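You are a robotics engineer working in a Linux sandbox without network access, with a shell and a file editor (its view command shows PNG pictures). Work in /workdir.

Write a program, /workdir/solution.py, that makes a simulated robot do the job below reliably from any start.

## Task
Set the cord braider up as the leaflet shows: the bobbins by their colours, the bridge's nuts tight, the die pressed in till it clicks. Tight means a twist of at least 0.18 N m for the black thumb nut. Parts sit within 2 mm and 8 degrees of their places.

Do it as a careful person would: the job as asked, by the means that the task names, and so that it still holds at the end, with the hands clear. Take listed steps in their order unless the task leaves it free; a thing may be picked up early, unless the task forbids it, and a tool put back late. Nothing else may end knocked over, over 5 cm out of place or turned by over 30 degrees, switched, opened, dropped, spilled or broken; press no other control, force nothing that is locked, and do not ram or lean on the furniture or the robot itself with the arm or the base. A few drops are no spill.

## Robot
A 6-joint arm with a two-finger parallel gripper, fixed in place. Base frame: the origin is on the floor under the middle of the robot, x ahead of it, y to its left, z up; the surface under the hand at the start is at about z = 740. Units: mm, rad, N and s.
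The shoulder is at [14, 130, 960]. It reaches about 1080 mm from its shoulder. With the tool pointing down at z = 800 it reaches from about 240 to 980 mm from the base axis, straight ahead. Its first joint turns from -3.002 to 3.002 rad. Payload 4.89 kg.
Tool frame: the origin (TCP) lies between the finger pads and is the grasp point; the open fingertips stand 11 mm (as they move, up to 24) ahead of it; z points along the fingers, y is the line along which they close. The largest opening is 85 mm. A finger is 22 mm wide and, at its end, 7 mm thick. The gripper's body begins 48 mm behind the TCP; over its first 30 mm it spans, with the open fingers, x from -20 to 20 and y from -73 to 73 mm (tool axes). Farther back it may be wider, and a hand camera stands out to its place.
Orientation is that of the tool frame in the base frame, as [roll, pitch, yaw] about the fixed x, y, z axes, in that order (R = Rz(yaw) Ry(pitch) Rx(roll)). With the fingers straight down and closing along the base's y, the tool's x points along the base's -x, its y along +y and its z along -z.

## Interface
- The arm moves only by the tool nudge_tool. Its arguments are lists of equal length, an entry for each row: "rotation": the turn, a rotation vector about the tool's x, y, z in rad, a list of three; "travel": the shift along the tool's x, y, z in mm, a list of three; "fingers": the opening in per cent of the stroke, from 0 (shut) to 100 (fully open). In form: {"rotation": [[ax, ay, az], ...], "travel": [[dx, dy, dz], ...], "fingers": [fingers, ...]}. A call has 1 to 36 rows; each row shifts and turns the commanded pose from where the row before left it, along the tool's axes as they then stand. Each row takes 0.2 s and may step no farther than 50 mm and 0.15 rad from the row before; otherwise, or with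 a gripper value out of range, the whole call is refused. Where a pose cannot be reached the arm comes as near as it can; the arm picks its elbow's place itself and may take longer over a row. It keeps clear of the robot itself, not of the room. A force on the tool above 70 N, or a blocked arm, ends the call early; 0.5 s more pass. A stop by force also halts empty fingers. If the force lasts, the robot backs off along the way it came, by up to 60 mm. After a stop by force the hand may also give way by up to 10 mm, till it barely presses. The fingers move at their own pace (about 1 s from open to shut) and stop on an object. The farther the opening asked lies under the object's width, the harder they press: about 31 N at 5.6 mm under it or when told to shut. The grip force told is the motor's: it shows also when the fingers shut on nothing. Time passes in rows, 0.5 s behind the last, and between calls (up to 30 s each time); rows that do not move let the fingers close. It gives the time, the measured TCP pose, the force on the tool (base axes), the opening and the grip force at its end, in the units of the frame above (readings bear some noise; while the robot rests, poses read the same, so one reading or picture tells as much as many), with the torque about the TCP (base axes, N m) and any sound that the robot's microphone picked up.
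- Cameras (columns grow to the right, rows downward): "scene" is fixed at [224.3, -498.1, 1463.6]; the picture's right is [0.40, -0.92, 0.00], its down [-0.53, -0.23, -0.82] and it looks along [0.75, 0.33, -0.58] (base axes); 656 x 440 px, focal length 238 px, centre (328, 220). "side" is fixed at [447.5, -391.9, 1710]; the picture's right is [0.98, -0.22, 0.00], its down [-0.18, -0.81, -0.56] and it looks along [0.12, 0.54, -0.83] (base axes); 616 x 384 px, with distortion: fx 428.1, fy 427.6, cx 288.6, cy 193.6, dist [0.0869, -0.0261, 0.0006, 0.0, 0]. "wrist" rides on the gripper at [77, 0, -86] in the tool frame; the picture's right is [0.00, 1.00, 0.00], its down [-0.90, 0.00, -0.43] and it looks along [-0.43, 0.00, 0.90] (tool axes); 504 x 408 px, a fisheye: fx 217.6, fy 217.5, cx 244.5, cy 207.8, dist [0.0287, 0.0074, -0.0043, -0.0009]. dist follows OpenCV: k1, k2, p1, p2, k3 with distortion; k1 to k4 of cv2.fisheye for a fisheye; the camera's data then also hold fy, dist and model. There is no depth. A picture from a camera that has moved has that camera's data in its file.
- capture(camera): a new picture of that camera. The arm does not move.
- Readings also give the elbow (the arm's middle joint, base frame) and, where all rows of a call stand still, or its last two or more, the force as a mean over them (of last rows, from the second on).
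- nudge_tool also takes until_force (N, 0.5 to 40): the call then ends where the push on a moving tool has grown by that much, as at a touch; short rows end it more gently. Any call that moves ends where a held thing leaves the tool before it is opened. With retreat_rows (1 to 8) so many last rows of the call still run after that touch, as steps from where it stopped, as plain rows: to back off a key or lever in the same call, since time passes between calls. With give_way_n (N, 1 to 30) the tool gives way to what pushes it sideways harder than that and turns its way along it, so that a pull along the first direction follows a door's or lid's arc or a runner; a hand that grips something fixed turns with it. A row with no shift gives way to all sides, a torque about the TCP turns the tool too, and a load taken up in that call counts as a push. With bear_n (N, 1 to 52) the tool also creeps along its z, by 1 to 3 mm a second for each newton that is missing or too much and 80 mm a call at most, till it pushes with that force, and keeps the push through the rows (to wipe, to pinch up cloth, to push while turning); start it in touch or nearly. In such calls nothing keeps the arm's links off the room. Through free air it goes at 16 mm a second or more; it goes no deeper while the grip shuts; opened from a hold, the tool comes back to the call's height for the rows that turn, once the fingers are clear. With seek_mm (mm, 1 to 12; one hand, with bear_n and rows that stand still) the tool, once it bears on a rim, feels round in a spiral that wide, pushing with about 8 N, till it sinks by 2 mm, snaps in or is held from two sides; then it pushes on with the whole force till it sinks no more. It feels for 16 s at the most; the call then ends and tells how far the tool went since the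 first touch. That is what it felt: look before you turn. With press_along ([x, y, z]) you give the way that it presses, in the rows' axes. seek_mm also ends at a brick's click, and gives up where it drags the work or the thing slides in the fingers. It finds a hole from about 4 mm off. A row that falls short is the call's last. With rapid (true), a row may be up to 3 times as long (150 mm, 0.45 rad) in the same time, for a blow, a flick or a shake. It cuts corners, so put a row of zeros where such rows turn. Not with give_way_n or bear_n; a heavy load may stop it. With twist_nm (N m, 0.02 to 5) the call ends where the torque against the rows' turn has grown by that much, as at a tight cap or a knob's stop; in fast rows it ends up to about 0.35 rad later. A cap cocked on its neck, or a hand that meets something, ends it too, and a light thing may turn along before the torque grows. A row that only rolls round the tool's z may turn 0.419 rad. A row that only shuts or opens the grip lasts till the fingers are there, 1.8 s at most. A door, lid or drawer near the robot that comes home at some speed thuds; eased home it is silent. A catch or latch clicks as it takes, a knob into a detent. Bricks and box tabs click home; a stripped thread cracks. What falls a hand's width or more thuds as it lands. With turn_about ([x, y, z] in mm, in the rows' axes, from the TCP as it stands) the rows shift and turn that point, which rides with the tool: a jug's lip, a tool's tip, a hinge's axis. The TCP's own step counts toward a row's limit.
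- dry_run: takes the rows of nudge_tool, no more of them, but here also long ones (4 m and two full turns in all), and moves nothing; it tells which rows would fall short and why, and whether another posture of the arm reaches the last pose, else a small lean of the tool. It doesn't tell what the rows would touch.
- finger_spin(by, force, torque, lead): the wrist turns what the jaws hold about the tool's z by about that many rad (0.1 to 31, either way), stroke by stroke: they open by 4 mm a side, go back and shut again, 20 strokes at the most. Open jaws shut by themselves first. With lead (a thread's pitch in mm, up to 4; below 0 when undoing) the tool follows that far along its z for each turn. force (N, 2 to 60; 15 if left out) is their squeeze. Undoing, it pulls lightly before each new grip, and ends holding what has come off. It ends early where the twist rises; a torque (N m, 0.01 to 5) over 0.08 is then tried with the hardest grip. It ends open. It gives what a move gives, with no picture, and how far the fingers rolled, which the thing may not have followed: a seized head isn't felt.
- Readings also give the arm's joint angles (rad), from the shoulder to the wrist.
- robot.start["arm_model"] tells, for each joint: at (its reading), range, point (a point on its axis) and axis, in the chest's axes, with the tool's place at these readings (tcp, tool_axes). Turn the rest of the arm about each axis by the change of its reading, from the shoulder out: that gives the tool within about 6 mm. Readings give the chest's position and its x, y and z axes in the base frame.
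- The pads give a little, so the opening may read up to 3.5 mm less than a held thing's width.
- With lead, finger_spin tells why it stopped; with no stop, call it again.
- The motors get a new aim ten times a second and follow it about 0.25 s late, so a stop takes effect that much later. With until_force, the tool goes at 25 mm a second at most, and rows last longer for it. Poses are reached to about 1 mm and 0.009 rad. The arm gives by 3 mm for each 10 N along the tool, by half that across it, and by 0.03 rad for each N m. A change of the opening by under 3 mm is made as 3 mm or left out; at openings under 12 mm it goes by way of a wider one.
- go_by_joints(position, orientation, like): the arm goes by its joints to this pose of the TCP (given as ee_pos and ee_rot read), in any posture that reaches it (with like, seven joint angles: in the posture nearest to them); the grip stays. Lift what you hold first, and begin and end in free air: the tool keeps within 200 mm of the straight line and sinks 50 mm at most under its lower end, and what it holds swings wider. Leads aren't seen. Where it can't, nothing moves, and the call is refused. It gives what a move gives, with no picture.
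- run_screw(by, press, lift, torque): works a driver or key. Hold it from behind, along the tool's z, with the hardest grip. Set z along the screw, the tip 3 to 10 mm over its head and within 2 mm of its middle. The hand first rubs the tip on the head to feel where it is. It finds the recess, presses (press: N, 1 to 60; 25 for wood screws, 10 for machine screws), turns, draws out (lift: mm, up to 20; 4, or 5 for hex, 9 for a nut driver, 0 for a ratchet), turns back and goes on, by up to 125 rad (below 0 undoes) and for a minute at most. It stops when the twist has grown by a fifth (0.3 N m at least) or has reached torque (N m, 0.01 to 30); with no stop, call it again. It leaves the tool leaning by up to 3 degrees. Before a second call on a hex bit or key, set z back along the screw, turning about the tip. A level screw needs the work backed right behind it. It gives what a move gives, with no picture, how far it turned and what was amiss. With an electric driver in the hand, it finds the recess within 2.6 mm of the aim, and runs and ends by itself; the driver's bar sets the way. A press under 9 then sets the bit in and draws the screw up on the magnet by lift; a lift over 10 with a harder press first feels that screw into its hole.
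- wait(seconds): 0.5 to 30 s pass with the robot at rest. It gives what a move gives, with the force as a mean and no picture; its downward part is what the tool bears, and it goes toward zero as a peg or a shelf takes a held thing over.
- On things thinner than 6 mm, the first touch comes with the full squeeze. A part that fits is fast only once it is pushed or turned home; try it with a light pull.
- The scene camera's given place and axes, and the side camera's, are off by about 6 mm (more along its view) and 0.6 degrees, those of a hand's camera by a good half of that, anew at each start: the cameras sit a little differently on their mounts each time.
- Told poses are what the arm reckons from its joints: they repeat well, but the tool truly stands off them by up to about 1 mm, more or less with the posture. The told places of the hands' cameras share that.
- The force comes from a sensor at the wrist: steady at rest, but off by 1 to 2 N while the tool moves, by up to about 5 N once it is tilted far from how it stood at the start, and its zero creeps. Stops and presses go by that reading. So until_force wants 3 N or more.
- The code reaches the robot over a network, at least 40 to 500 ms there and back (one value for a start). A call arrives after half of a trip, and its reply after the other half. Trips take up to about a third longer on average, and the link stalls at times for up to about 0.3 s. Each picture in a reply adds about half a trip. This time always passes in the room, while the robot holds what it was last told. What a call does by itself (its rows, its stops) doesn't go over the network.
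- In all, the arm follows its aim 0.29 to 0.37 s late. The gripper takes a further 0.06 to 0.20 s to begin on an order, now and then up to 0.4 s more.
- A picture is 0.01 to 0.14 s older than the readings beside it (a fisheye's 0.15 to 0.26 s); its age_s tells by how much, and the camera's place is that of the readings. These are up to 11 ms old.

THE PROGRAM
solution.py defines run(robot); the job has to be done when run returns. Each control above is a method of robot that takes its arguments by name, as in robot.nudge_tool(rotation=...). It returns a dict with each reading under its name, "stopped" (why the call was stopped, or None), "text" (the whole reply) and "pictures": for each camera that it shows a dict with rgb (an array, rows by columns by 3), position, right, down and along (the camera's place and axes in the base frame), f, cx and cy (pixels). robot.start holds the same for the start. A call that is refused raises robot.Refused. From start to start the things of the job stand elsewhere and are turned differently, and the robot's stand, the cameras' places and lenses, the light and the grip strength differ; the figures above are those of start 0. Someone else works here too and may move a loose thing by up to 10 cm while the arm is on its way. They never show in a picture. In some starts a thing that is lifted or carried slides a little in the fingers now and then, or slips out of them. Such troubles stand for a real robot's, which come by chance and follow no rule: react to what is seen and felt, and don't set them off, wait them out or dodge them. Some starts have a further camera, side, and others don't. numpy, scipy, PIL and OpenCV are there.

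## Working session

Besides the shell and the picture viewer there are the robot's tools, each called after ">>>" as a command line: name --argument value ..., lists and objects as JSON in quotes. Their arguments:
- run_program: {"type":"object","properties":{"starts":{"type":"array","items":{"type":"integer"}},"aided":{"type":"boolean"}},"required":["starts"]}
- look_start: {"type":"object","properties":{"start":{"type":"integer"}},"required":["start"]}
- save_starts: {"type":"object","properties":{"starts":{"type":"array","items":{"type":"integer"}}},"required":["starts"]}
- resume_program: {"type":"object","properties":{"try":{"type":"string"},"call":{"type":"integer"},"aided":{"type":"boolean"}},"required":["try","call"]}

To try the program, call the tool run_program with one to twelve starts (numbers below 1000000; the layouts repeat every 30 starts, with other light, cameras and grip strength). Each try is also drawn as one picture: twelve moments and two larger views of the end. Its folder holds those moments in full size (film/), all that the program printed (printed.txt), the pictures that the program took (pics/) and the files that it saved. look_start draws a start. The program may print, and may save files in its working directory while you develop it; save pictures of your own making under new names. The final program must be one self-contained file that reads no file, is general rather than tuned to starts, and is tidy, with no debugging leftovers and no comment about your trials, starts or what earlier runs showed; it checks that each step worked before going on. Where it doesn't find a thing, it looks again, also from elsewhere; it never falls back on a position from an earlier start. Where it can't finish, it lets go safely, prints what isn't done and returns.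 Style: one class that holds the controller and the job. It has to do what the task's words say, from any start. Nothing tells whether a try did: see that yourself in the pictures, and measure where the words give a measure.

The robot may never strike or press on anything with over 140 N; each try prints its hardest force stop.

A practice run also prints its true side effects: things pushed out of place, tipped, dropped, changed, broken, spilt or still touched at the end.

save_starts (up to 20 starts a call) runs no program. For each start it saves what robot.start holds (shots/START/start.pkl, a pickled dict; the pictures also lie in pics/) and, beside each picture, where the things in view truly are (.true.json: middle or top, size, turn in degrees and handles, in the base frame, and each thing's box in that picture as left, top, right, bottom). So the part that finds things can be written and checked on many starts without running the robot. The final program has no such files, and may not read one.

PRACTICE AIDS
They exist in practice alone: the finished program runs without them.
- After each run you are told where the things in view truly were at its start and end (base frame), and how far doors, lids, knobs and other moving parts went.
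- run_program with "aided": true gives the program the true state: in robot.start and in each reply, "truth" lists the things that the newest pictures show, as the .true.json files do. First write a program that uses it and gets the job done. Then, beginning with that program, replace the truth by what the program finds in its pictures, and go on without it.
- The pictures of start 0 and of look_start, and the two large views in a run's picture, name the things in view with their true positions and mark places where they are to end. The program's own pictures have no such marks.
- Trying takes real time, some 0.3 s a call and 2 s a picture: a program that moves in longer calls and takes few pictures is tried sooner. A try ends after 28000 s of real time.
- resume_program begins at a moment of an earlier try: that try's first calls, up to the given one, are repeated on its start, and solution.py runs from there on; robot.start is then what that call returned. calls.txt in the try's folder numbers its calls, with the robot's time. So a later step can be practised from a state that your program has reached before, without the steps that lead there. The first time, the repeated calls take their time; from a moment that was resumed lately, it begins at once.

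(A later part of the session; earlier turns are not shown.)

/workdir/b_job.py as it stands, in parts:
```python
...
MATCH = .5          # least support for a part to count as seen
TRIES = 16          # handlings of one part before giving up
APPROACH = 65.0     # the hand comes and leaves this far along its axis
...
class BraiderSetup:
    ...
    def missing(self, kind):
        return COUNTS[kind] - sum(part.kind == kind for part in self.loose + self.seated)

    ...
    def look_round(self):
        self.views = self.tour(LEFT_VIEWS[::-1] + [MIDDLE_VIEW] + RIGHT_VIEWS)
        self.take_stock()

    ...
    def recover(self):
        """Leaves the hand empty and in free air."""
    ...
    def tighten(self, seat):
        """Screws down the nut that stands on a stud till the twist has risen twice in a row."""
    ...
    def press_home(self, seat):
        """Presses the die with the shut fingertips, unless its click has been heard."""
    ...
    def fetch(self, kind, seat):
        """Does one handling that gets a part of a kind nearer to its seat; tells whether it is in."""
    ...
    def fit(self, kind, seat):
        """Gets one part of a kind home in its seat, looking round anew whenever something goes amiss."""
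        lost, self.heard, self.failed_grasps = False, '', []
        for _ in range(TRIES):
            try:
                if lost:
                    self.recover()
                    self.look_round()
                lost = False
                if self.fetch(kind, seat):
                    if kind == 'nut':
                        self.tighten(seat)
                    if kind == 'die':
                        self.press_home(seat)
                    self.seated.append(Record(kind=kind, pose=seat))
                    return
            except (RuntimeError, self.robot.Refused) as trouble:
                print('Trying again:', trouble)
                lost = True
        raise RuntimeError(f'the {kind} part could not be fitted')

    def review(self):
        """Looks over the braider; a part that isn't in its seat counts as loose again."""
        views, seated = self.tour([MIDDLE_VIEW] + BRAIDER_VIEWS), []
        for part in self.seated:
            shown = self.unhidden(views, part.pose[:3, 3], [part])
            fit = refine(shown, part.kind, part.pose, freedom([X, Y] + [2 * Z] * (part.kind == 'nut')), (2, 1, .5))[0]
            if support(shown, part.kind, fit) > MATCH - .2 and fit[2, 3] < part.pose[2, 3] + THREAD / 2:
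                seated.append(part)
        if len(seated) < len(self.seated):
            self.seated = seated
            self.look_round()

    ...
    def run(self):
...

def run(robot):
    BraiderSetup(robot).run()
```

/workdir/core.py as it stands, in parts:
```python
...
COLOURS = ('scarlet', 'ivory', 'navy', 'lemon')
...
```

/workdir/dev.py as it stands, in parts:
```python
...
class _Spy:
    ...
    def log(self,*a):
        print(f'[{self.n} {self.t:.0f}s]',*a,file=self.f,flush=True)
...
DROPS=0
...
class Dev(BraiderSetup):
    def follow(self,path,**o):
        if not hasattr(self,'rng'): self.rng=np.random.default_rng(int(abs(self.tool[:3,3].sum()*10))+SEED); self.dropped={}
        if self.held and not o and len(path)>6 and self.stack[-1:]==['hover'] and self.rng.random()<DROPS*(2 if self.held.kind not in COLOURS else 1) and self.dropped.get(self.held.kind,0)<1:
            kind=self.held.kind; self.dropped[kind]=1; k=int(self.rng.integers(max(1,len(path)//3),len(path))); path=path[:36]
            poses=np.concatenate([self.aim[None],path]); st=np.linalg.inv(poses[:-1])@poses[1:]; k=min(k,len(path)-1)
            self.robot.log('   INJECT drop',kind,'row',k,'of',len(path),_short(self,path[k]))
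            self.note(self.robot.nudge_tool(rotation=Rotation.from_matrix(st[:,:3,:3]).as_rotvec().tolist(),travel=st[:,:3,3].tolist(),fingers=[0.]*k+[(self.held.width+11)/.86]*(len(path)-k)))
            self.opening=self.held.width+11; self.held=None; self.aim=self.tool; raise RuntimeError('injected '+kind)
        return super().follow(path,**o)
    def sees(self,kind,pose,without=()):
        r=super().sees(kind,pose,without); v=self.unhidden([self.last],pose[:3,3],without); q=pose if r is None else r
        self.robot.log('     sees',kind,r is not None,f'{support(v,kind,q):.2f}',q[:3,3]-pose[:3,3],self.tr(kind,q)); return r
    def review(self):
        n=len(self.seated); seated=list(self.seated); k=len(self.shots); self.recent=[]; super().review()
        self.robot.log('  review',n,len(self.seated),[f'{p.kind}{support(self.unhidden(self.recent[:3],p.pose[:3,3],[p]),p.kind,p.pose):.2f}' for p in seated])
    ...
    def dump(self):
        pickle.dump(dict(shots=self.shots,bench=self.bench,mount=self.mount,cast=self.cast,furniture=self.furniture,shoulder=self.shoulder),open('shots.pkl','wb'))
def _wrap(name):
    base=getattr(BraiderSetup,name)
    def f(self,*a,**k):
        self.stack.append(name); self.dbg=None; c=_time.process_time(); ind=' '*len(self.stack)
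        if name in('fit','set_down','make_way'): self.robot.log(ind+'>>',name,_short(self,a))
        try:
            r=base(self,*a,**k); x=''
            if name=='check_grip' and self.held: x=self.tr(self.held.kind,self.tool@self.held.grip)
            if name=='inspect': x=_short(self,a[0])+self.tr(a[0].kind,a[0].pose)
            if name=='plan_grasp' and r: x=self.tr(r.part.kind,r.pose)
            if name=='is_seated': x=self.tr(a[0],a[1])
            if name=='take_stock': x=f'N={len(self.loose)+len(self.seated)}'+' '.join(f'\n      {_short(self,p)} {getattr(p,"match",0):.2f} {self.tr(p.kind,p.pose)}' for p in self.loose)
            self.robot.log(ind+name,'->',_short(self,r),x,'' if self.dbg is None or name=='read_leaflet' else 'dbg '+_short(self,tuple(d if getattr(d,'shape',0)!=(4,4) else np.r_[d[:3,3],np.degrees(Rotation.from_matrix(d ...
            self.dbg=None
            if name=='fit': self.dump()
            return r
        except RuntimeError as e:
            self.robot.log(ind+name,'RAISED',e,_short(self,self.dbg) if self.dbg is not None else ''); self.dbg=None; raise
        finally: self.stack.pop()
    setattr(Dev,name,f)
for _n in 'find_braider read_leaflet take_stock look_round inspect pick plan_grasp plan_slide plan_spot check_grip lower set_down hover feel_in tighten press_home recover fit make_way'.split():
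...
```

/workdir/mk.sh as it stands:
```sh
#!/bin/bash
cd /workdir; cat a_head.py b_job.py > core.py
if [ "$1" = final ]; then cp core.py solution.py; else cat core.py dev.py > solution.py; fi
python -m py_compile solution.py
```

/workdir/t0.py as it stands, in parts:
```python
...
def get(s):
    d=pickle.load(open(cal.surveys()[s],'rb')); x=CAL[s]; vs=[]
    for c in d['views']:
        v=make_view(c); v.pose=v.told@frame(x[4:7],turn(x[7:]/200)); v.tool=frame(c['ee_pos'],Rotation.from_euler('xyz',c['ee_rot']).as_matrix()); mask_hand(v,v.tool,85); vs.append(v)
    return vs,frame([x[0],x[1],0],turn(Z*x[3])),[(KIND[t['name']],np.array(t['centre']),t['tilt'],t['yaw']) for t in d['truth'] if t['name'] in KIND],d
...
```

>>> resume_program --try "028_start36" --call 291 --aided true

```text
start 36: the program ran to its end; ended at 987 s after 97 calls; force stops 0; side effects: none; picture: runs/030_start36/film.png
truly, at the start (base frame, mm): scarlet bobbin middle [584.0, 344.0, 768.0], turned -139.0 degrees; ivory bobbin middle [632.0, 555.0, 768.0], turned -3.0 degrees; navy bobbin middle [810.0, 551.0, 768.0], turned -150.0 degrees; lemon bobbin middle [790.0, 440.0, 776.0], turned -96.0 degrees; ivory bobbin middle [836.0, 385.0, 768.0], turned -84.0 degrees; scarlet bobbin middle [713.0, 550.0, 768.0], turned 168.0 degrees; lemon bobbin middle [702.0, 490.0, 776.0], turned 100.0 degrees; navy bobbin middle [631.0, 385.0, 771.0], turned -142.0 degrees; die bridge middle [619.0, 37.0, 762.0], turned 5.0 degrees; black thumb nut middle [562.0, -17.0, 755.0], turned -37.0 degrees; black thumb nut middle [632.0, -46.0, 751.0], turned 40.0 degrees; braiding die middle [703.0, -60.0, 751.0], turned 7.0 degrees
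truly, at the end (base frame, mm): scarlet bobbin middle [650.0, 254.0, 820.0], turned -140.0 degrees; ivory bobbin middle [786.0, 196.0, 820.0], turned -13.0 degrees; navy bobbin middle [786.0, 253.0, 820.0], turned -150.0 degrees; lemon bobbin middle [746.0, 293.0, 820.0], turned -91.0 degrees; ivory bobbin middle [690.0, 293.0, 820.0], turned -79.0 degrees; scarlet bobbin middle [746.0, 157.0, 820.0], turned 17.0 degrees; lemon bobbin middle [650.0, 197.0, 820.0], turned 75.0 degrees; navy bobbin middle [689.0, 157.0, 820.0], turned -95.0 degrees; die bridge middle [718.0, 226.0, 894.0], turned 90.0 degrees; black thumb nut middle [718.0, 105.0, 905.0], turned -75.0 degrees; black thumb nut middle [718.0, 345.0, 905.0], turned -120.0 degrees; braiding die middle [703.0, -60.0, 751.0], turned 7.0 degrees; bobbin board middle [715.0, 465.0, 751.0], turned -90.0 degrees; braider leaflet middle [973.0, 291.0, 873.0], turned -89.0 degrees; bridge board middle [621.0, 10.0, 749.0], turned -85.0 degrees
done
calls 97 time 987.2
```

```bash
cd /workdir && cat > L.sh <<'EOF'
#!/bin/bash
grep -v '     \. ' /workdir/runs/$1*/log.txt | grep -v -E '^      \{|take_stock|look_round|recover|hover ->| pick ->' | sed -E 's/ +cpu[0-9]+//; s/kind=//; s/  +/ /g; s/ width=[0-9]+//' | cut -c1-${2:-170}
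EOF
chmod +x L.sh; ./L.sh 030; grep finger runs/030*/log.txt | sed -E 's/.*torque.: ([0-9.]+).*q6 [-0-9.]+/\1/'; python res.py 028_start33 329 1
```

```text
[19 671s] >> fit (nut, [ 0. 120. 905.]T0)
[28 693s] inspect -> None {nut pose=[-313.1 -11.3 747.5]T178}ERR[-0.17 -0.45 0.54] T178/180
[28 693s] plan_grasp -> {pose=[-313.1 -11.3 747.5]T178 tool=[-301.2 -4.8 762.5]T121 lift=50 tilt=90.00 seats=False} ERR[-0.17 -0.45 0.54] T178/180
[32 704s] sees nut True 0.71 [ 0.19 -0.2 -0.05] ERR[ 0.02 -0.65 0.49] T178/180
[36 712s] >> set_down ()
[38 713s] check_grip -> False ERR[ 0.53 -0.63 -0.82] T178/180
[38 713s] plan_spot -> [-260. 0. 755.]T90
[40 718s] lower -> 11.31
[42 722s] set_down -> None
[52 738s] inspect -> None {nut pose=[-261. -2.2 753. ]T90}ERR[-0.01 -0.45 0.01] T90/90
[52 738s] plan_grasp -> {pose=[-261. -2.2 753. ]T90 tool=[-251.8 1.5 771.2]T158 lift=50 tilt=40.00 seats=False} ERR[-0.01 -0.45 0.01] T90/90
[56 747s] sees nut True 0.69 [-0.48 -0.34 -0.01] ERR[-0.49 -0.78 -0. ] T90/90
[60 755s] >> set_down ()
[62 756s] check_grip -> False ERR[-0.64 -0.49 -1.29] T90/89
[62 756s] plan_spot -> [-260. 0. 751.9]T40
[64 761s] lower -> 10.09
[66 763s] set_down -> None
[76 779s] inspect -> None {nut pose=[-270.4 -3.9 747. ]T0}ERR[-0.37 -0.09 0. ] T0/0
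[76 779s] plan_grasp -> {pose=[-270.4 -3.9 747. ]T0 tool=[-270.4 -3.9 769.2]T180 lift=50 tilt=0.00 seats=True} ERR[-0.37 -0.09 0. ] T0/0
[80 787s] sees nut True 0.76 [-0.78 0.55 -0.39] ERR[-1.16 0.46 -0.39] T0/0
[87 800s] check_grip -> False ERR[ 0.67 -0.07 0.11] T0/1
[89 803s] lower -> 0.41
[97 987s] tighten -> None
[97 987s] fit -> None
0.3   {'fingers rolled': 15.533, 'strokes': 6}
0.3   {'fingers rolled': 15.708, 'strokes': 6}
0.3 the twist at the wrist rose to the torque asked for  {'fingers rolled': 5.306, 'strokes': 4}
0.3 the twist at the wrist rose to the torque asked for  {'fingers rolled': 0.0, 'strokes': 2}
```

>>> resume_program --try "028_start33" --call 354 --aided true

```text
start 33: the program ran to its end; ended at 840 s after 127 calls; force stops 0; side effects: none; picture: runs/031_start33/film.png
truly, at the start (base frame, mm): scarlet bobbin middle [316.0, 715.0, 768.0], turned -66.0 degrees; ivory bobbin middle [133.0, 664.0, 768.0], turned 67.0 degrees; navy bobbin middle [365.0, 894.0, 776.0], turned 110.0 degrees; lemon bobbin middle [329.0, 800.0, 776.0], turned -45.0 degrees; ivory bobbin middle [406.0, 813.0, 771.0], turned -90.0 degrees; scarlet bobbin middle [183.0, 823.0, 768.0], turned -81.0 degrees; lemon bobbin middle [238.0, 799.0, 776.0], turned -45.0 degrees; navy bobbin middle [245.0, 642.0, 755.0], turned -163.0 degrees; die bridge middle [591.0, 495.0, 762.0], turned 45.0 degrees; black thumb nut middle [388.0, 355.0, 747.0], turned -139.0 degrees; black thumb nut middle [595.0, 334.0, 747.0], turned 66.0 degrees; braiding die middle [668.0, 448.0, 750.0], turned -6.0 degrees; bridge board middle [610.0, 476.0, 749.0], turned -45.0 degrees; brass bush middle [642.0, 281.0, 754.0], turned -45.0 degrees; pinion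 spindle middle [720.0, 359.0, 775.0], turned -45.0 degrees
truly, at the end (base frame, mm): scarlet bobbin middle [523.0, 603.0, 820.0], turned -38.0 degrees; ivory bobbin middle [386.0, 660.0, 820.0], turned 67.0 degrees; navy bobbin middle [483.0, 563.0, 820.0], turned 108.0 degrees; lemon bobbin middle [426.0, 699.0, 820.0], turned -75.0 degrees; ivory bobbin middle [523.0, 660.0, 820.0], turned -85.0 degrees; scarlet bobbin middle [386.0, 603.0, 820.0], turned -87.0 degrees; lemon bobbin middle [426.0, 563.0, 820.0], turned -45.0 degrees; navy bobbin middle [483.0, 699.0, 820.0], turned -170.0 degrees; die bridge middle [455.0, 631.0, 894.0], turned -45.0 degrees; black thumb nut middle [385.0, 347.0, 747.0], turned -126.0 degrees; black thumb nut middle [595.0, 334.0, 747.0], turned 66.0 degrees; braiding die middle [669.0, 447.0, 750.0], turned -4.0 degrees; braider leaflet middle [639.0, 816.0, 873.0], turned -45.0 degrees; bobbin board middle [283.0, 799.0, 751.0], turned -45.0 degrees; bridge board middle [611.0, 474.0, 749.0], turned -45.0 degrees; pinion spindle middle [720.0, 359.0, 775.0], turned -45.0 degrees
done
calls 127 time 839.8
```

```bash
cd /workdir && python - <<'EOF'
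s=open('dev.py').read()
old=s[s.index("        if self.held and not o and len(path)>6"):s.index("            poses=np.concatenate([self.aim[None],path])")]
new='''        if DROPS and self.held and not o and len(path)>6 and self.stack[-1:]==['hover'] and self.dropped.get(self.held.kind,0)<DROPS.get(self.held.kind,0) and self.rng.random()<(.6 if self.held.kind in COLOURS else 1):
            kind=self.held.kind; self.dropped[kind]=self.dropped.get(kind,0)+1; k=int(self.rng.integers(1,len(path))); path=path[:k+3][:36]
'''
s=s.replace(old,new)
s=s.replace("self.opening=self.held.width+11; self.held=None;","self.opening=self.held.width+11; self.held=None;")
s=s.replace("    def sees(self,kind","""    def fit(self,kind,seat):
        try: return self._fit(kind,seat)
        except RuntimeError as e:
            if not DROPS: raise
            self.robot.log('   GAVEUP',kind); print('GAVEUP',kind); self.dump()
            if kind=='bridge': raise
            self.recover(); self.loose=[p for p in self.loose if p.kind!=kind or self.missing(kind)<0]; self.seated.append(Record(kind=kind,pose=seat))
    def sees(self,kind""")
s=s.replace("    setattr(Dev,name,f)","    setattr(Dev,'_fit' if name=='fit' else name,f)")
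s=s.replace("        n=len(self.seated); seated=list(self.seated); k=len(self.shots); self.recent=[]; super().review()","        if DROPS: return\n        n=len(self.seated); seated=list(self.seated); k=len(self.shots); self.recent=[]; super().review()")
s=s.replace("def run(robot):\n    j=Dev","_print=print\ndef print(*a,**k):\n    if not(DROPS and str(a[0]).startswith('Trying')): _print(*a,**k)\ndef run(robot):\n    j=Dev")
s=s.replace("DROPS=0","DROPS=dict(scarlet=1,ivory=1,navy=1,lemon=1,bridge=2,nut=3,die=2)")
open('dev.py','w').write(s)
s=open('b_job.py').read()
old=s[s.index("        lost, self.heard, self.failed_grasps"):s.index("    def review(")]
new='''        lost, self.heard, self.failed_grasps, troubles = False, '', [], []
        for _ in range(TRIES):
            try:
                if lost:
                    self.recover()
                    self.look_round()
                lost = False
                if self.fetch(kind, seat):
                    if kind == 'nut':
                        self.tighten(seat)
                    if kind == 'die':
                        self.press_home(seat)
                    self.seated.append(Record(kind=kind, pose=seat))
                    return
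                troubles = []
            except (RuntimeError, self.robot.Refused) as trouble:
                lost, troubles = True, troubles[-5:] + [str(trouble)]
                if troubles.count(str(trouble)) == 6:
                    break
                print('Trying again:', trouble)
        raise RuntimeError(f'the {kind} part could not be fitted')

'''
s=s.replace(old,new).replace("TRIES = 16  ","TRIES = 24  ")
open('b_job.py','w').write(s)
EOF
./mk.sh
```

```text
(no output)
```

>>> run_program --starts '[30,34,43,44,47,48,50,51]' --aided true

```text
start 30: the program ran to its end; ended at 3695 s after 1721 calls; force stops 0; side effects: none; picture: runs/032_start30/film.png
truly, at the start (base frame, mm): scarlet bobbin middle [547.0, 250.0, 768.0], turned -18.0 degrees; ivory bobbin middle [502.0, 425.0, 768.0], turned -148.0 degrees; navy bobbin middle [902.0, 439.0, 768.0], turned 10.0 degrees; lemon bobbin middle [718.0, 280.0, 768.0], turned -92.0 degrees; ivory bobbin middle [805.0, 276.0, 771.0], turned -166.0 degrees; scarlet bobbin middle [748.0, 397.0, 776.0], turned -90.0 degrees; lemon bobbin middle [680.0, 467.0, 768.0], turned 76.0 degrees; navy bobbin middle [531.0, 329.0, 768.0], turned 101.0 degrees; die bridge middle [721.0, -57.0, 762.0], turned -3.0 degrees; black thumb nut middle [462.0, -136.0, 747.0], turned 93.0 degrees; black thumb nut middle [713.0, -187.0, 747.0], turned 122.0 degrees; braiding die middle [737.0, -116.0, 759.0], turned -86.0 degrees; bobbin board middle [715.0, 365.0, 751.0], turned -90.0 degrees
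truly, at the end (base frame, mm): scarlet bobbin middle [650.0, 154.0, 820.0], turned -13.0 degrees; ivory bobbin middle [787.0, 97.0, 820.0], turned -155.0 degrees; navy bobbin middle [689.0, 57.0, 820.0], turned -61.0 degrees; lemon bobbin middle [650.0, 97.0, 820.0], turned -115.0 degrees; ivory bobbin middle [690.0, 194.0, 820.0], turned -168.0 degrees; scarlet bobbin middle [746.0, 57.0, 820.0], turned -65.0 degrees; lemon bobbin middle [746.0, 194.0, 820.0], turned 116.0 degrees; navy bobbin middle [786.0, 154.0, 820.0], turned 106.0 degrees; die bridge middle [717.0, 126.0, 894.0], turned -90.0 degrees; black thumb nut middle [738.0, -23.0, 751.0], turned 21.0 degrees; black thumb nut middle [718.0, 5.0, 905.0], turned -64.0 degrees; braiding die middle [596.0, 113.0, 751.0], turned 87.0 degrees; drive gear middle [808.0, -310.0, 786.0], turned -90.0 degrees; pinion spindle middle [713.0, -310.0, 775.0], turned -90.0 degrees; pinion spindle middle [713.0, -365.0, 775.0], turned -90.0 degrees; pinion spindle middle [713.0, -255.0, 775.0], turned -90.0 degrees
GAVEUP nut
GAVEUP die
The braider is set up.
calls 1721 time 3694.8

start 34: the program ran to its end; ended at 3096 s after 1532 calls; force stops 0; side effects: none; picture: runs/032_start34/film.png
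truly, at the start (base frame, mm): scarlet bobbin middle [216.0, 691.0, 776.0], turned -127.0 degrees; ivory bobbin middle [90.0, 586.0, 768.0], turned -61.0 degrees; navy bobbin middle [229.0, 808.0, 776.0], turned 136.0 degrees; lemon bobbin middle [237.0, 627.0, 768.0], turned -119.0 degrees; ivory bobbin middle [300.0, 787.0, 776.0], turned 97.0 degrees; scarlet bobbin middle [181.0, 780.0, 776.0], turned -41.0 degrees; lemon bobbin middle [169.0, 713.0, 776.0], turned 45.0 degrees; navy bobbin middle [179.0, 521.0, 768.0], turned 171.0 degrees; die bridge middle [510.0, 435.0, 762.0], turned 46.0 degrees; black thumb nut middle [480.0, 324.0, 755.0], turned -44.0 degrees; black thumb nut middle [569.0, 328.0, 747.0], turned 58.0 degrees; braiding die middle [699.0, 430.0, 749.0], turned -109.0 degrees; bridge board middle [529.0, 416.0, 749.0], turned -44.0 degrees
truly, at the end (base frame, mm): scarlet bobbin middle [315.0, 532.0, 820.0], turned -132.0 degrees; ivory bobbin middle [316.0, 589.0, 820.0], turned -85.0 degrees; navy bobbin middle [413.0, 629.0, 820.0], turned 141.0 degrees; lemon bobbin middle [355.0, 492.0, 820.0], turned -22.0 degrees; ivory bobbin middle [452.0, 589.0, 820.0], turned 93.0 degrees; scarlet bobbin middle [452.0, 533.0, 820.0], turned 90.0 degrees; lemon bobbin middle [355.0, 629.0, 820.0], turned 40.0 degrees; navy bobbin middle [412.0, 493.0, 820.0], turned 75.0 degrees; die bridge middle [384.0, 561.0, 894.0], turned 135.0 degrees; black thumb nut middle [531.0, 505.0, 753.0], turned -135.0 degrees; black thumb nut middle [469.0, 476.0, 905.0], turned 18.0 degrees; braiding die middle [368.0, 553.0, 791.0], turned -122.0 degrees; drive gear middle [755.0, 317.0, 786.0], turned -45.0 degrees; pinion spindle middle [688.0, 250.0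, 775.0], turned -45.0 degrees; pinion spindle middle [727.0, 211.0, 775.0], turned -45.0 degrees; pinion spindle middle [649.0, 288.0, 775.0], turned -45.0 degrees
GAVEUP nut
GAVEUP die
The braider is set up.
calls 1532 time 3095.5

start 43: the program ran to its end; ended at 2414 s after 1043 calls; force stops 0; side effects: none; picture: runs/032_start43/film.png
truly, at the start (base frame, mm): scarlet bobbin middle [683.0, 433.0, 776.0], turned -90.0 degrees; ivory bobbin middle [634.0, 506.0, 776.0], turned 55.0 degrees; navy bobbin middle [896.0, 491.0, 768.0], turned -58.0 degrees; lemon bobbin middle [736.0, 382.0, 771.0], turned 108.0 degrees; ivory bobbin middle [841.0, 374.0, 768.0], turned 103.0 degrees; scarlet bobbin middle [695.0, 549.0, 768.0], turned 48.0 degrees; lemon bobbin middle [704.0, 495.0, 776.0], turned 0.0 degrees; navy bobbin middle [563.0, 324.0, 768.0], turned 100.0 degrees; die bridge middle [653.0, -8.0, 762.0], turned 7.0 degrees; black thumb nut middle [486.0, 70.0, 747.0], turned -50.0 degrees; black thumb nut middle [621.0, -96.0, 751.0], turned -70.0 degrees; braiding die middle [812.0, -42.0, 749.0], turned 87.0 degrees
truly, at the end (base frame, mm): scarlet bobbin middle [650.0, 253.0, 820.0], turned -95.0 degrees; ivory bobbin middle [787.0, 196.0, 820.0], turned -22.0 degrees; navy bobbin middle [690.0, 156.0, 820.0], turned -135.0 degrees; lemon bobbin middle [746.0, 293.0, 820.0], turned 159.0 degrees; ivory bobbin middle [690.0, 293.0, 820.0], turned 109.0 degrees; scarlet bobbin middle [746.0, 156.0, 820.0], turned -94.0 degrees; lemon bobbin middle [650.0, 197.0, 820.0], turned -144.0 degrees; navy bobbin middle [786.0, 253.0, 820.0], turned 125.0 degrees; die bridge middle [718.0, 225.0, 894.0], turned 90.0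 degrees; black thumb nut middle [718.0, 105.0, 905.0], turned -49.0 degrees; black thumb nut middle [718.0, 345.0, 905.0], turned -49.0 degrees; braiding die middle [728.0, 212.0, 790.0], turned -3.0 degrees; drive gear middle [808.0, -210.0, 786.0], turned -90.0 degrees; pinion spindle middle [713.0, -210.0, 775.0], turned -90.0 degrees; pinion spindle middle [713.0, -265.0, 775.0], turned -90.0 degrees; pinion spindle middle [713.0, -155.0, 775.0], turned -90.0 degrees
GAVEUP die
The braider is set up.
calls 1043 time 2412.8

start 44: the program ran to its end; ended at 1286 s after 720 calls; force stops 0; side effects: br bobbin6 on the floor; picture: runs/032_start44/film.png
truly, at the start (base frame, mm): scarlet bobbin middle [718.0, -318.0, 776.0], turned -135.0 degrees; ivory bobbin middle [576.0, -195.0, 768.0], turned -175.0 degrees; navy bobbin middle [849.0, -405.0, 776.0], turned 19.0 degrees; lemon bobbin middle [715.0, -392.0, 768.0], turned -39.0 degrees; ivory bobbin middle [790.0, -478.0, 768.0], turned 28.0 degrees; scarlet bobbin middle [804.0, -243.0, 768.0], turned -44.0 degrees; lemon bobbin middle [689.0, -159.0, 768.0], turned -148.0 degrees; navy bobbin middle [458.0, -309.0, 768.0], turned -161.0 degrees; die bridge middle [459.0, -627.0, 762.0], turned -45.0 degrees; black thumb nut middle [333.0, -561.0, 755.0], turned 149.0 degrees; black thumb nut middle [295.0, -632.0, 747.0], turned -134.0 degrees; braiding die middle [426.0, -735.0, 749.0], turned -85.0 degrees; bobbin board middle [764.0, -319.0, 751.0], turned -135.0 degrees
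truly, at the end (base frame, mm): scarlet bobbin middle [567.0, -421.0, 820.0], turned 81.0 degrees; ivory bobbin middle [624.0, -558.0, 820.0], turned -174.0 degrees; navy bobbin middle [665.0, -518.0, 820.0], turned 14.0 degrees; lemon bobbin middle [664.0, -462.0, 820.0], turned 107.0 degrees; ivory bobbin middle [624.0, -421.0, 820.0], turned 33.0 degrees; scarlet bobbin middle [568.0, -559.0, 820.0], turned 172.0 degrees; lemon bobbin middle [335.0, -9.0, 15.0], turned 137.0 degrees; navy bobbin middle [528.0, -519.0, 820.0], turned -162.0 degrees; die bridge middle [572.0, -526.0, 792.0], turned -133.0 degrees; black thumb nut middle [333.0, -561.0, 755.0], turned 149.0 degrees; black thumb nut middle [295.0, -632.0, 747.0], turned -134.0 degrees; braiding die middle [426.0, -735.0, 749.0], turned -85.0 degrees; bridge board middle [440.0, -646.0, 749.0], turned -135.0 degrees; braider leaflet middle [804.0, -662.0, 873.0], turned -135.0 degrees; bobbin board middle [764.0, -319.0, 751.0], turned -135.0 degrees; pinion spindle middle [324.0, -755.0, 775.0], turned -135.0 degrees
GAVEUP lemon
GAVEUP bridge
Stopped: the bridge part could not be fitted. Not fitted: bridge, nut, nut, die.
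calls 720 time 1285.8

start 47: the program ran to its end; ended at 1002 s after 587 calls; force stops 0; side effects: none; picture: runs/032_start47/film.png
truly, at the start (base frame, mm): scarlet bobbin middle [301.0, 783.0, 776.0], turned -143.0 degrees; ivory bobbin middle [194.0, 783.0, 776.0], turned 63.0 degrees; navy bobbin middle [354.0, 906.0, 776.0], turned 153.0 degrees; lemon bobbin middle [367.0, 760.0, 768.0], turned 4.0 degrees; ivory bobbin middle [397.0, 836.0, 776.0], turned 39.0 degrees; scarlet bobbin middle [256.0, 896.0, 755.0], turned -128.0 degrees; lemon bobbin middle [207.0, 859.0, 768.0], turned -150.0 degrees; navy bobbin middle [205.0, 717.0, 776.0], turned 74.0 degrees; die bridge middle [591.0, 495.0, 762.0], turned 45.0 degrees; black thumb nut middle [446.0, 441.0, 747.0], turned 3.0 degrees; black thumb nut middle [619.0, 404.0, 751.0], turned -37.0 degrees; braiding die middle [708.0, 469.0, 749.0], turned 116.0 degrees
truly, at the end (base frame, mm): scarlet bobbin middle [386.0, 603.0, 820.0], turned -142.0 degrees; ivory bobbin middle [523.0, 660.0, 820.0], turned 65.0 degrees; navy bobbin middle [483.0, 700.0, 820.0], turned 144.0 degrees; lemon bobbin middle [426.0, 563.0, 820.0], turned -72.0 degrees; ivory bobbin middle [386.0, 660.0, 820.0], turned 22.0 degrees; scarlet bobbin middle [523.0, 603.0, 820.0], turned 15.0 degrees; lemon bobbin middle [427.0, 700.0, 820.0], turned -113.0 degrees; navy bobbin middle [483.0, 563.0, 820.0], turned -86.0 degrees; die bridge middle [466.0, 617.0, 792.0], turned 130.0 degrees; black thumb nut middle [446.0, 441.0, 747.0], turned 3.0 degrees; black thumb nut middle [619.0, 404.0, 751.0], turned -37.0 degrees; braiding die middle [708.0, 469.0, 749.0], turned 116.0 degrees;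 bridge board middle [610.0, 476.0, 749.0], turned -45.0 degrees; braider leaflet middle [635.0, 813.0, 873.0], turned -44.0 degrees; bobbin board middle [283.0, 799.0, 751.0], turned -45.0 degrees; pinion spindle middle [720.0, 359.0, 775.0], turned -45.0 degrees
GAVEUP bridge
Stopped: the bridge part could not be fitted. Not fitted: bridge, nut, nut, die.
calls 587 time 1001.6

start 48: the program ran to its end; ended at 1887 s after 832 calls; force stops 0; side effects: none; picture: runs/032_start48/film.png
truly, at the start (base frame, mm): scarlet bobbin middle [275.0, 682.0, 771.0], turned 5.0 degrees; ivory bobbin middle [104.0, 672.0, 755.0], turned 138.0 degrees; navy bobbin middle [340.0, 974.0, 768.0], turned -30.0 degrees; lemon bobbin middle [340.0, 729.0, 768.0], turned -118.0 degrees; ivory bobbin middle [344.0, 836.0, 776.0], turned -94.0 degrees; scarlet bobbin middle [248.0, 810.0, 776.0], turned -45.0 degrees; lemon bobbin middle [202.0, 764.0, 776.0], turned -45.0 degrees; navy bobbin middle [274.0, 470.0, 768.0], turned 77.0 degrees; die bridge middle [551.0, 463.0, 762.0], turned 52.0 degrees; black thumb nut middle [419.0, 313.0, 747.0], turned 3.0 degrees; black thumb nut middle [591.0, 432.0, 755.0], turned 161.0 degrees; braiding die middle [707.0, 496.0, 751.0], turned 53.0 degrees; bobbin board middle [248.0, 764.0, 751.0], turned -45.0 degrees
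truly, at the end (base frame, mm): scarlet bobbin middle [351.0, 568.0, 820.0], turned -13.0 degrees; ivory bobbin middle [488.0, 625.0, 820.0], turned -65.0 degrees; navy bobbin middle [448.0, 665.0, 820.0], turned 10.0 degrees; lemon bobbin middle [391.0, 664.0, 820.0], turned -137.0 degrees; ivory bobbin middle [351.0, 624.0, 820.0], turned -94.0 degrees; scarlet bobbin middle [488.0, 568.0, 820.0], turned -25.0 degrees; lemon bobbin middle [391.0, 527.0, 820.0], turned -45.0 degrees; navy bobbin middle [448.0, 528.0, 820.0], turned -83.0 degrees; die bridge middle [420.0, 596.0, 894.0], turned 135.0 degrees; black thumb nut middle [334.0, 681.0, 905.0], turned -34.0 degrees; black thumb nut middle [504.0, 511.0, 905.0], turned 112.0 degrees; braiding die middle [420.0, 596.0, 900.0], turned -22.0 degrees; braider leaflet middle [611.0, 783.0, 873.0], turned -44.0 degrees; bridge board middle [572.0, 446.0, 749.0], turned -38.0 degrees; bobbin board middle [248.0, 764.0, 751.0], turned -45.0 degrees; pinion spindle middle [684.0, 324.0, 775.0], turned -45.0 degrees
The braider is set up.
calls 832 time 1886.5

start 50: the program ran to its end; ended at 1269 s after 583 calls; force stops 0; side effects: none; picture: runs/032_start50/film.png
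truly, at the start (base frame, mm): scarlet bobbin middle [674.0, 466.0, 776.0], turned 8.0 degrees; ivory bobbin middle [479.0, 460.0, 768.0], turned -167.0 degrees; navy bobbin middle [831.0, 564.0, 776.0], turned 12.0 degrees; lemon bobbin middle [743.0, 463.0, 776.0], turned 153.0 degrees; ivory bobbin middle [829.0, 432.0, 771.0], turned 72.0 degrees; scarlet bobbin middle [739.0, 596.0, 768.0], turned 57.0 degrees; lemon bobbin middle [635.0, 615.0, 768.0], turned 86.0 degrees; navy bobbin middle [539.0, 346.0, 768.0], turned 19.0 degrees; die bridge middle [722.0, 88.0, 762.0], turned 0.0 degrees; black thumb nut middle [474.0, 29.0, 747.0], turned 66.0 degrees; black thumb nut middle [739.0, -13.0, 747.0], turned -170.0 degrees; braiding die middle [778.0, 32.0, 760.0], turned -90.0 degrees
truly, at the end (base frame, mm): scarlet bobbin middle [649.0, 304.0, 820.0], turned 10.0 degrees; ivory bobbin middle [690.0, 344.0, 820.0], turned -26.0 degrees; navy bobbin middle [690.0, 206.0, 820.0], turned -96.0 degrees; lemon bobbin middle [746.0, 343.0, 820.0], turned 120.0 degrees; ivory bobbin middle [786.0, 247.0, 820.0], turned 78.0 degrees; scarlet bobbin middle [746.0, 207.0, 820.0], turned 57.0 degrees; lemon bobbin middle [649.0, 247.0, 820.0], turned 42.0 degrees; navy bobbin middle [786.0, 303.0, 820.0], turned -6.0 degrees; die bridge middle [649.0, 206.0, 792.0], turned 52.0 degrees; black thumb nut middle [474.0, 29.0, 747.0], turned 66.0 degrees; black thumb nut middle [739.0, -13.0, 747.0], turned -170.0 degrees; braiding die middle [778.0, 32.0, 760.0], turned -90.0 degrees; bridge board middle [722.0, 61.0, 749.0], turned -90.0 degrees; braider leaflet middle [989.0, 283.0, 873.0], turned -91.0 degrees; bobbin board middle [715.0, 515.0, 751.0],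 turned -90.0 degrees; pinion spindle middle [713.0, -105.0, 775.0], turned -90.0 degrees
GAVEUP bridge
Stopped: the bridge part could not be fitted. Not fitted: bridge, nut, nut, die.
calls 583 time 1267.5

start 51: the program ran to its end; ended at 1324 s after 616 calls; force stops 0; side effects: none; picture: runs/032_start51/film.png
truly, at the start (base frame, mm): scarlet bobbin middle [730.0, 286.0, 768.0], turned -51.0 degrees; ivory bobbin middle [621.0, 420.0, 776.0], turned -60.0 degrees; navy bobbin middle [922.0, 369.0, 768.0], turned -81.0 degrees; lemon bobbin middle [746.0, 358.0, 776.0], turned 2.0 degrees; ivory bobbin middle [792.0, 281.0, 770.0], turned 134.0 degrees; scarlet bobbin middle [701.0, 452.0, 768.0], turned -18.0 degrees; lemon bobbin middle [683.0, 397.0, 776.0], turned -90.0 degrees; navy bobbin middle [598.0, 322.0, 776.0], turned -86.0 degrees; die bridge middle [718.0, -68.0, 762.0], turned 0.0 degrees; black thumb nut middle [500.0, -86.0, 747.0], turned -149.0 degrees; black thumb nut middle [673.0, -132.0, 755.0], turned 32.0 degrees; braiding die middle [862.0, -159.0, 749.0], turned 36.0 degrees; brass bush middle [603.0, -255.0, 754.0], turned -90.0 degrees; brass bush middle [603.0, -310.0, 754.0], turned -90.0 degrees; pinion spindle middle [713.0, -255.0, 775.0], turned -90.0 degrees; pinion spindle middle [713.0, -310.0, 775.0], turned -90.0 degrees
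truly, at the end (base frame, mm): scarlet bobbin middle [747.0, 57.0, 820.0], turned -32.0 degrees; ivory bobbin middle [786.0, 97.0, 820.0], turned 41.0 degrees; navy bobbin middle [690.0, 57.0, 820.0], turned -62.0 degrees; lemon bobbin middle [746.0, 193.0, 820.0], turned -34.0 degrees; ivory bobbin middle [689.0, 194.0, 820.0], turned 129.0 degrees; scarlet bobbin middle [649.0, 154.0, 820.0], turned -22.0 degrees; lemon bobbin middle [649.0, 97.0, 820.0], turned -100.0 degrees; navy bobbin middle [786.0, 154.0, 820.0], turned -60.0 degrees; die bridge middle [722.0, 92.0, 792.0], turned -83.0 degrees; black thumb nut middle [500.0, -86.0, 747.0], turned -149.0 degrees; black thumb nut middle [673.0, -132.0, 755.0], turned 32.0 degrees; braiding die middle [862.0, -159.0, 749.0], turned 36.0 degrees; braider leaflet middle [984.0, 100.0, 873.0], turned -91.0 degrees; bridge board middle [718.0, -95.0, 749.0], turned -90.0 degrees; bobbin board middle [715.0, 366.0, 751.0], turned -90.0 degrees; pinion spindle middle [713.0, -255.0, 775.0], turned -90.0 degrees
GAVEUP bridge
Stopped: the bridge part could not be fitted. Not fitted: bridge, nut, nut, die.
calls 616 time 1322.5
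```

```bash
cd /workdir; ls; wc -l a_head.py b_job.py dev.py; cat mk.sh; cat L.sh lg.sh res.py
```

```text
L.sh
__pycache__
a_head.py
b_job.py
ba0.py
c0.py
cal.py
calib.pkl
calib2.pkl
col.py
core.py
dev.py
exp.py
fj.py
fl.py
lg.sh
lib.py
main.py
mk.sh
o1.txt
o2.txt
off.py
p0.npy
pics
res.py
runs
sh.py
shots
show.py
show2.py
solution.py
start0
t0.py
t1.py
t10.py
t11.py
t12.py
t13.py
t14.py
t15.py
t16.py
t17.py
t18.py
t19.py
t2.py
t3.py
t4.py
t5.py
t6.py
t7.py
t8.py
t9.py
tl.py
v
vis.py
  753 a_head.py
  874 b_job.py
  105 dev.py
 1732 total
#!/bin/bash
cd /workdir; cat a_head.py b_job.py > core.py
if [ "$1" = final ]; then cp core.py solution.py; else cat core.py dev.py > solution.py; fi
python -m py_compile solution.py
#!/bin/bash
grep -v '     \. ' /workdir/runs/$1*/log.txt | grep -v -E '^      \{|take_stock|look_round|recover|hover ->| pick ->' | sed -E 's/ +cpu[0-9]+//; s/kind=//; s/  +/ /g; s/ width=[0-9]+//' | cut -c1-${2:-170}
#!/bin/bash
# short digest of a run's logs
for f in /workdir/runs/$1*/log.txt; do echo "== $f $(tail -1 $f | cut -d' ' -f1,2)"; grep -E 'RAISED|INJECT|REFUSED|Error|limit|blocked|>> (set_down|make_way)|review|feel_in' $f | grep -v -E '^\S+ \S+ +(fit) RAISED' | cut -c1-${2:-150}; done
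# usage: res.py RUN CALL [stop-after kinds count]  -> solution.py that resumes with that run's knowledge
import sys,pickle,subprocess
subprocess.run('./mk.sh',shell=True)
run,n=sys.argv[1],int(sys.argv[2]); more=int(sys.argv[3]) if len(sys.argv)>3 else 12
d=pickle.load(open(f'runs/{run}/shots.pkl','rb')); s=[s for s in d['shots'] if s['n']<=n][-1]
L=lambda a:f'np.array({a.tolist()})'
open('solution.py','a').write(f'''
def run(robot):
    j=Dev(_Spy(robot)); j.bench,j.mount,j.cast={L(d['bench'])},{L(d['mount'])},{L(d['cast'])}
    j.furniture={{{', '.join(f"'{k}':{L(v)}" for k,v in d['furniture'].items())}}}
    j.opening=OPEN if j.width>80 else round(j.width)
    steps=j.steps(['ivory','lemon','navy','scarlet'][0:0] or ['navy','lemon','ivory','scarlet','lemon','navy','scarlet','ivory'])
    done=[{', '.join(L(p) for k,p in s['seated'])}]
    j.seated=[Record(kind=k,pose=p) for k,p in steps if any(apart(p,q)<3 for q in done)]
    try:
        j.look_round()
        for kind,seat in [(k,p) for k,p in steps if not any(apart(p,q)<3 for q in done)][:{more}]: j.fit(kind,seat)
        print('done')
    except Exception: print(traceback.format_exc()[-600:]); j.robot.log(traceback.format_exc())
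    j.dump(); print('calls',j.robot.n,'time',j.robot.t)
''')
```

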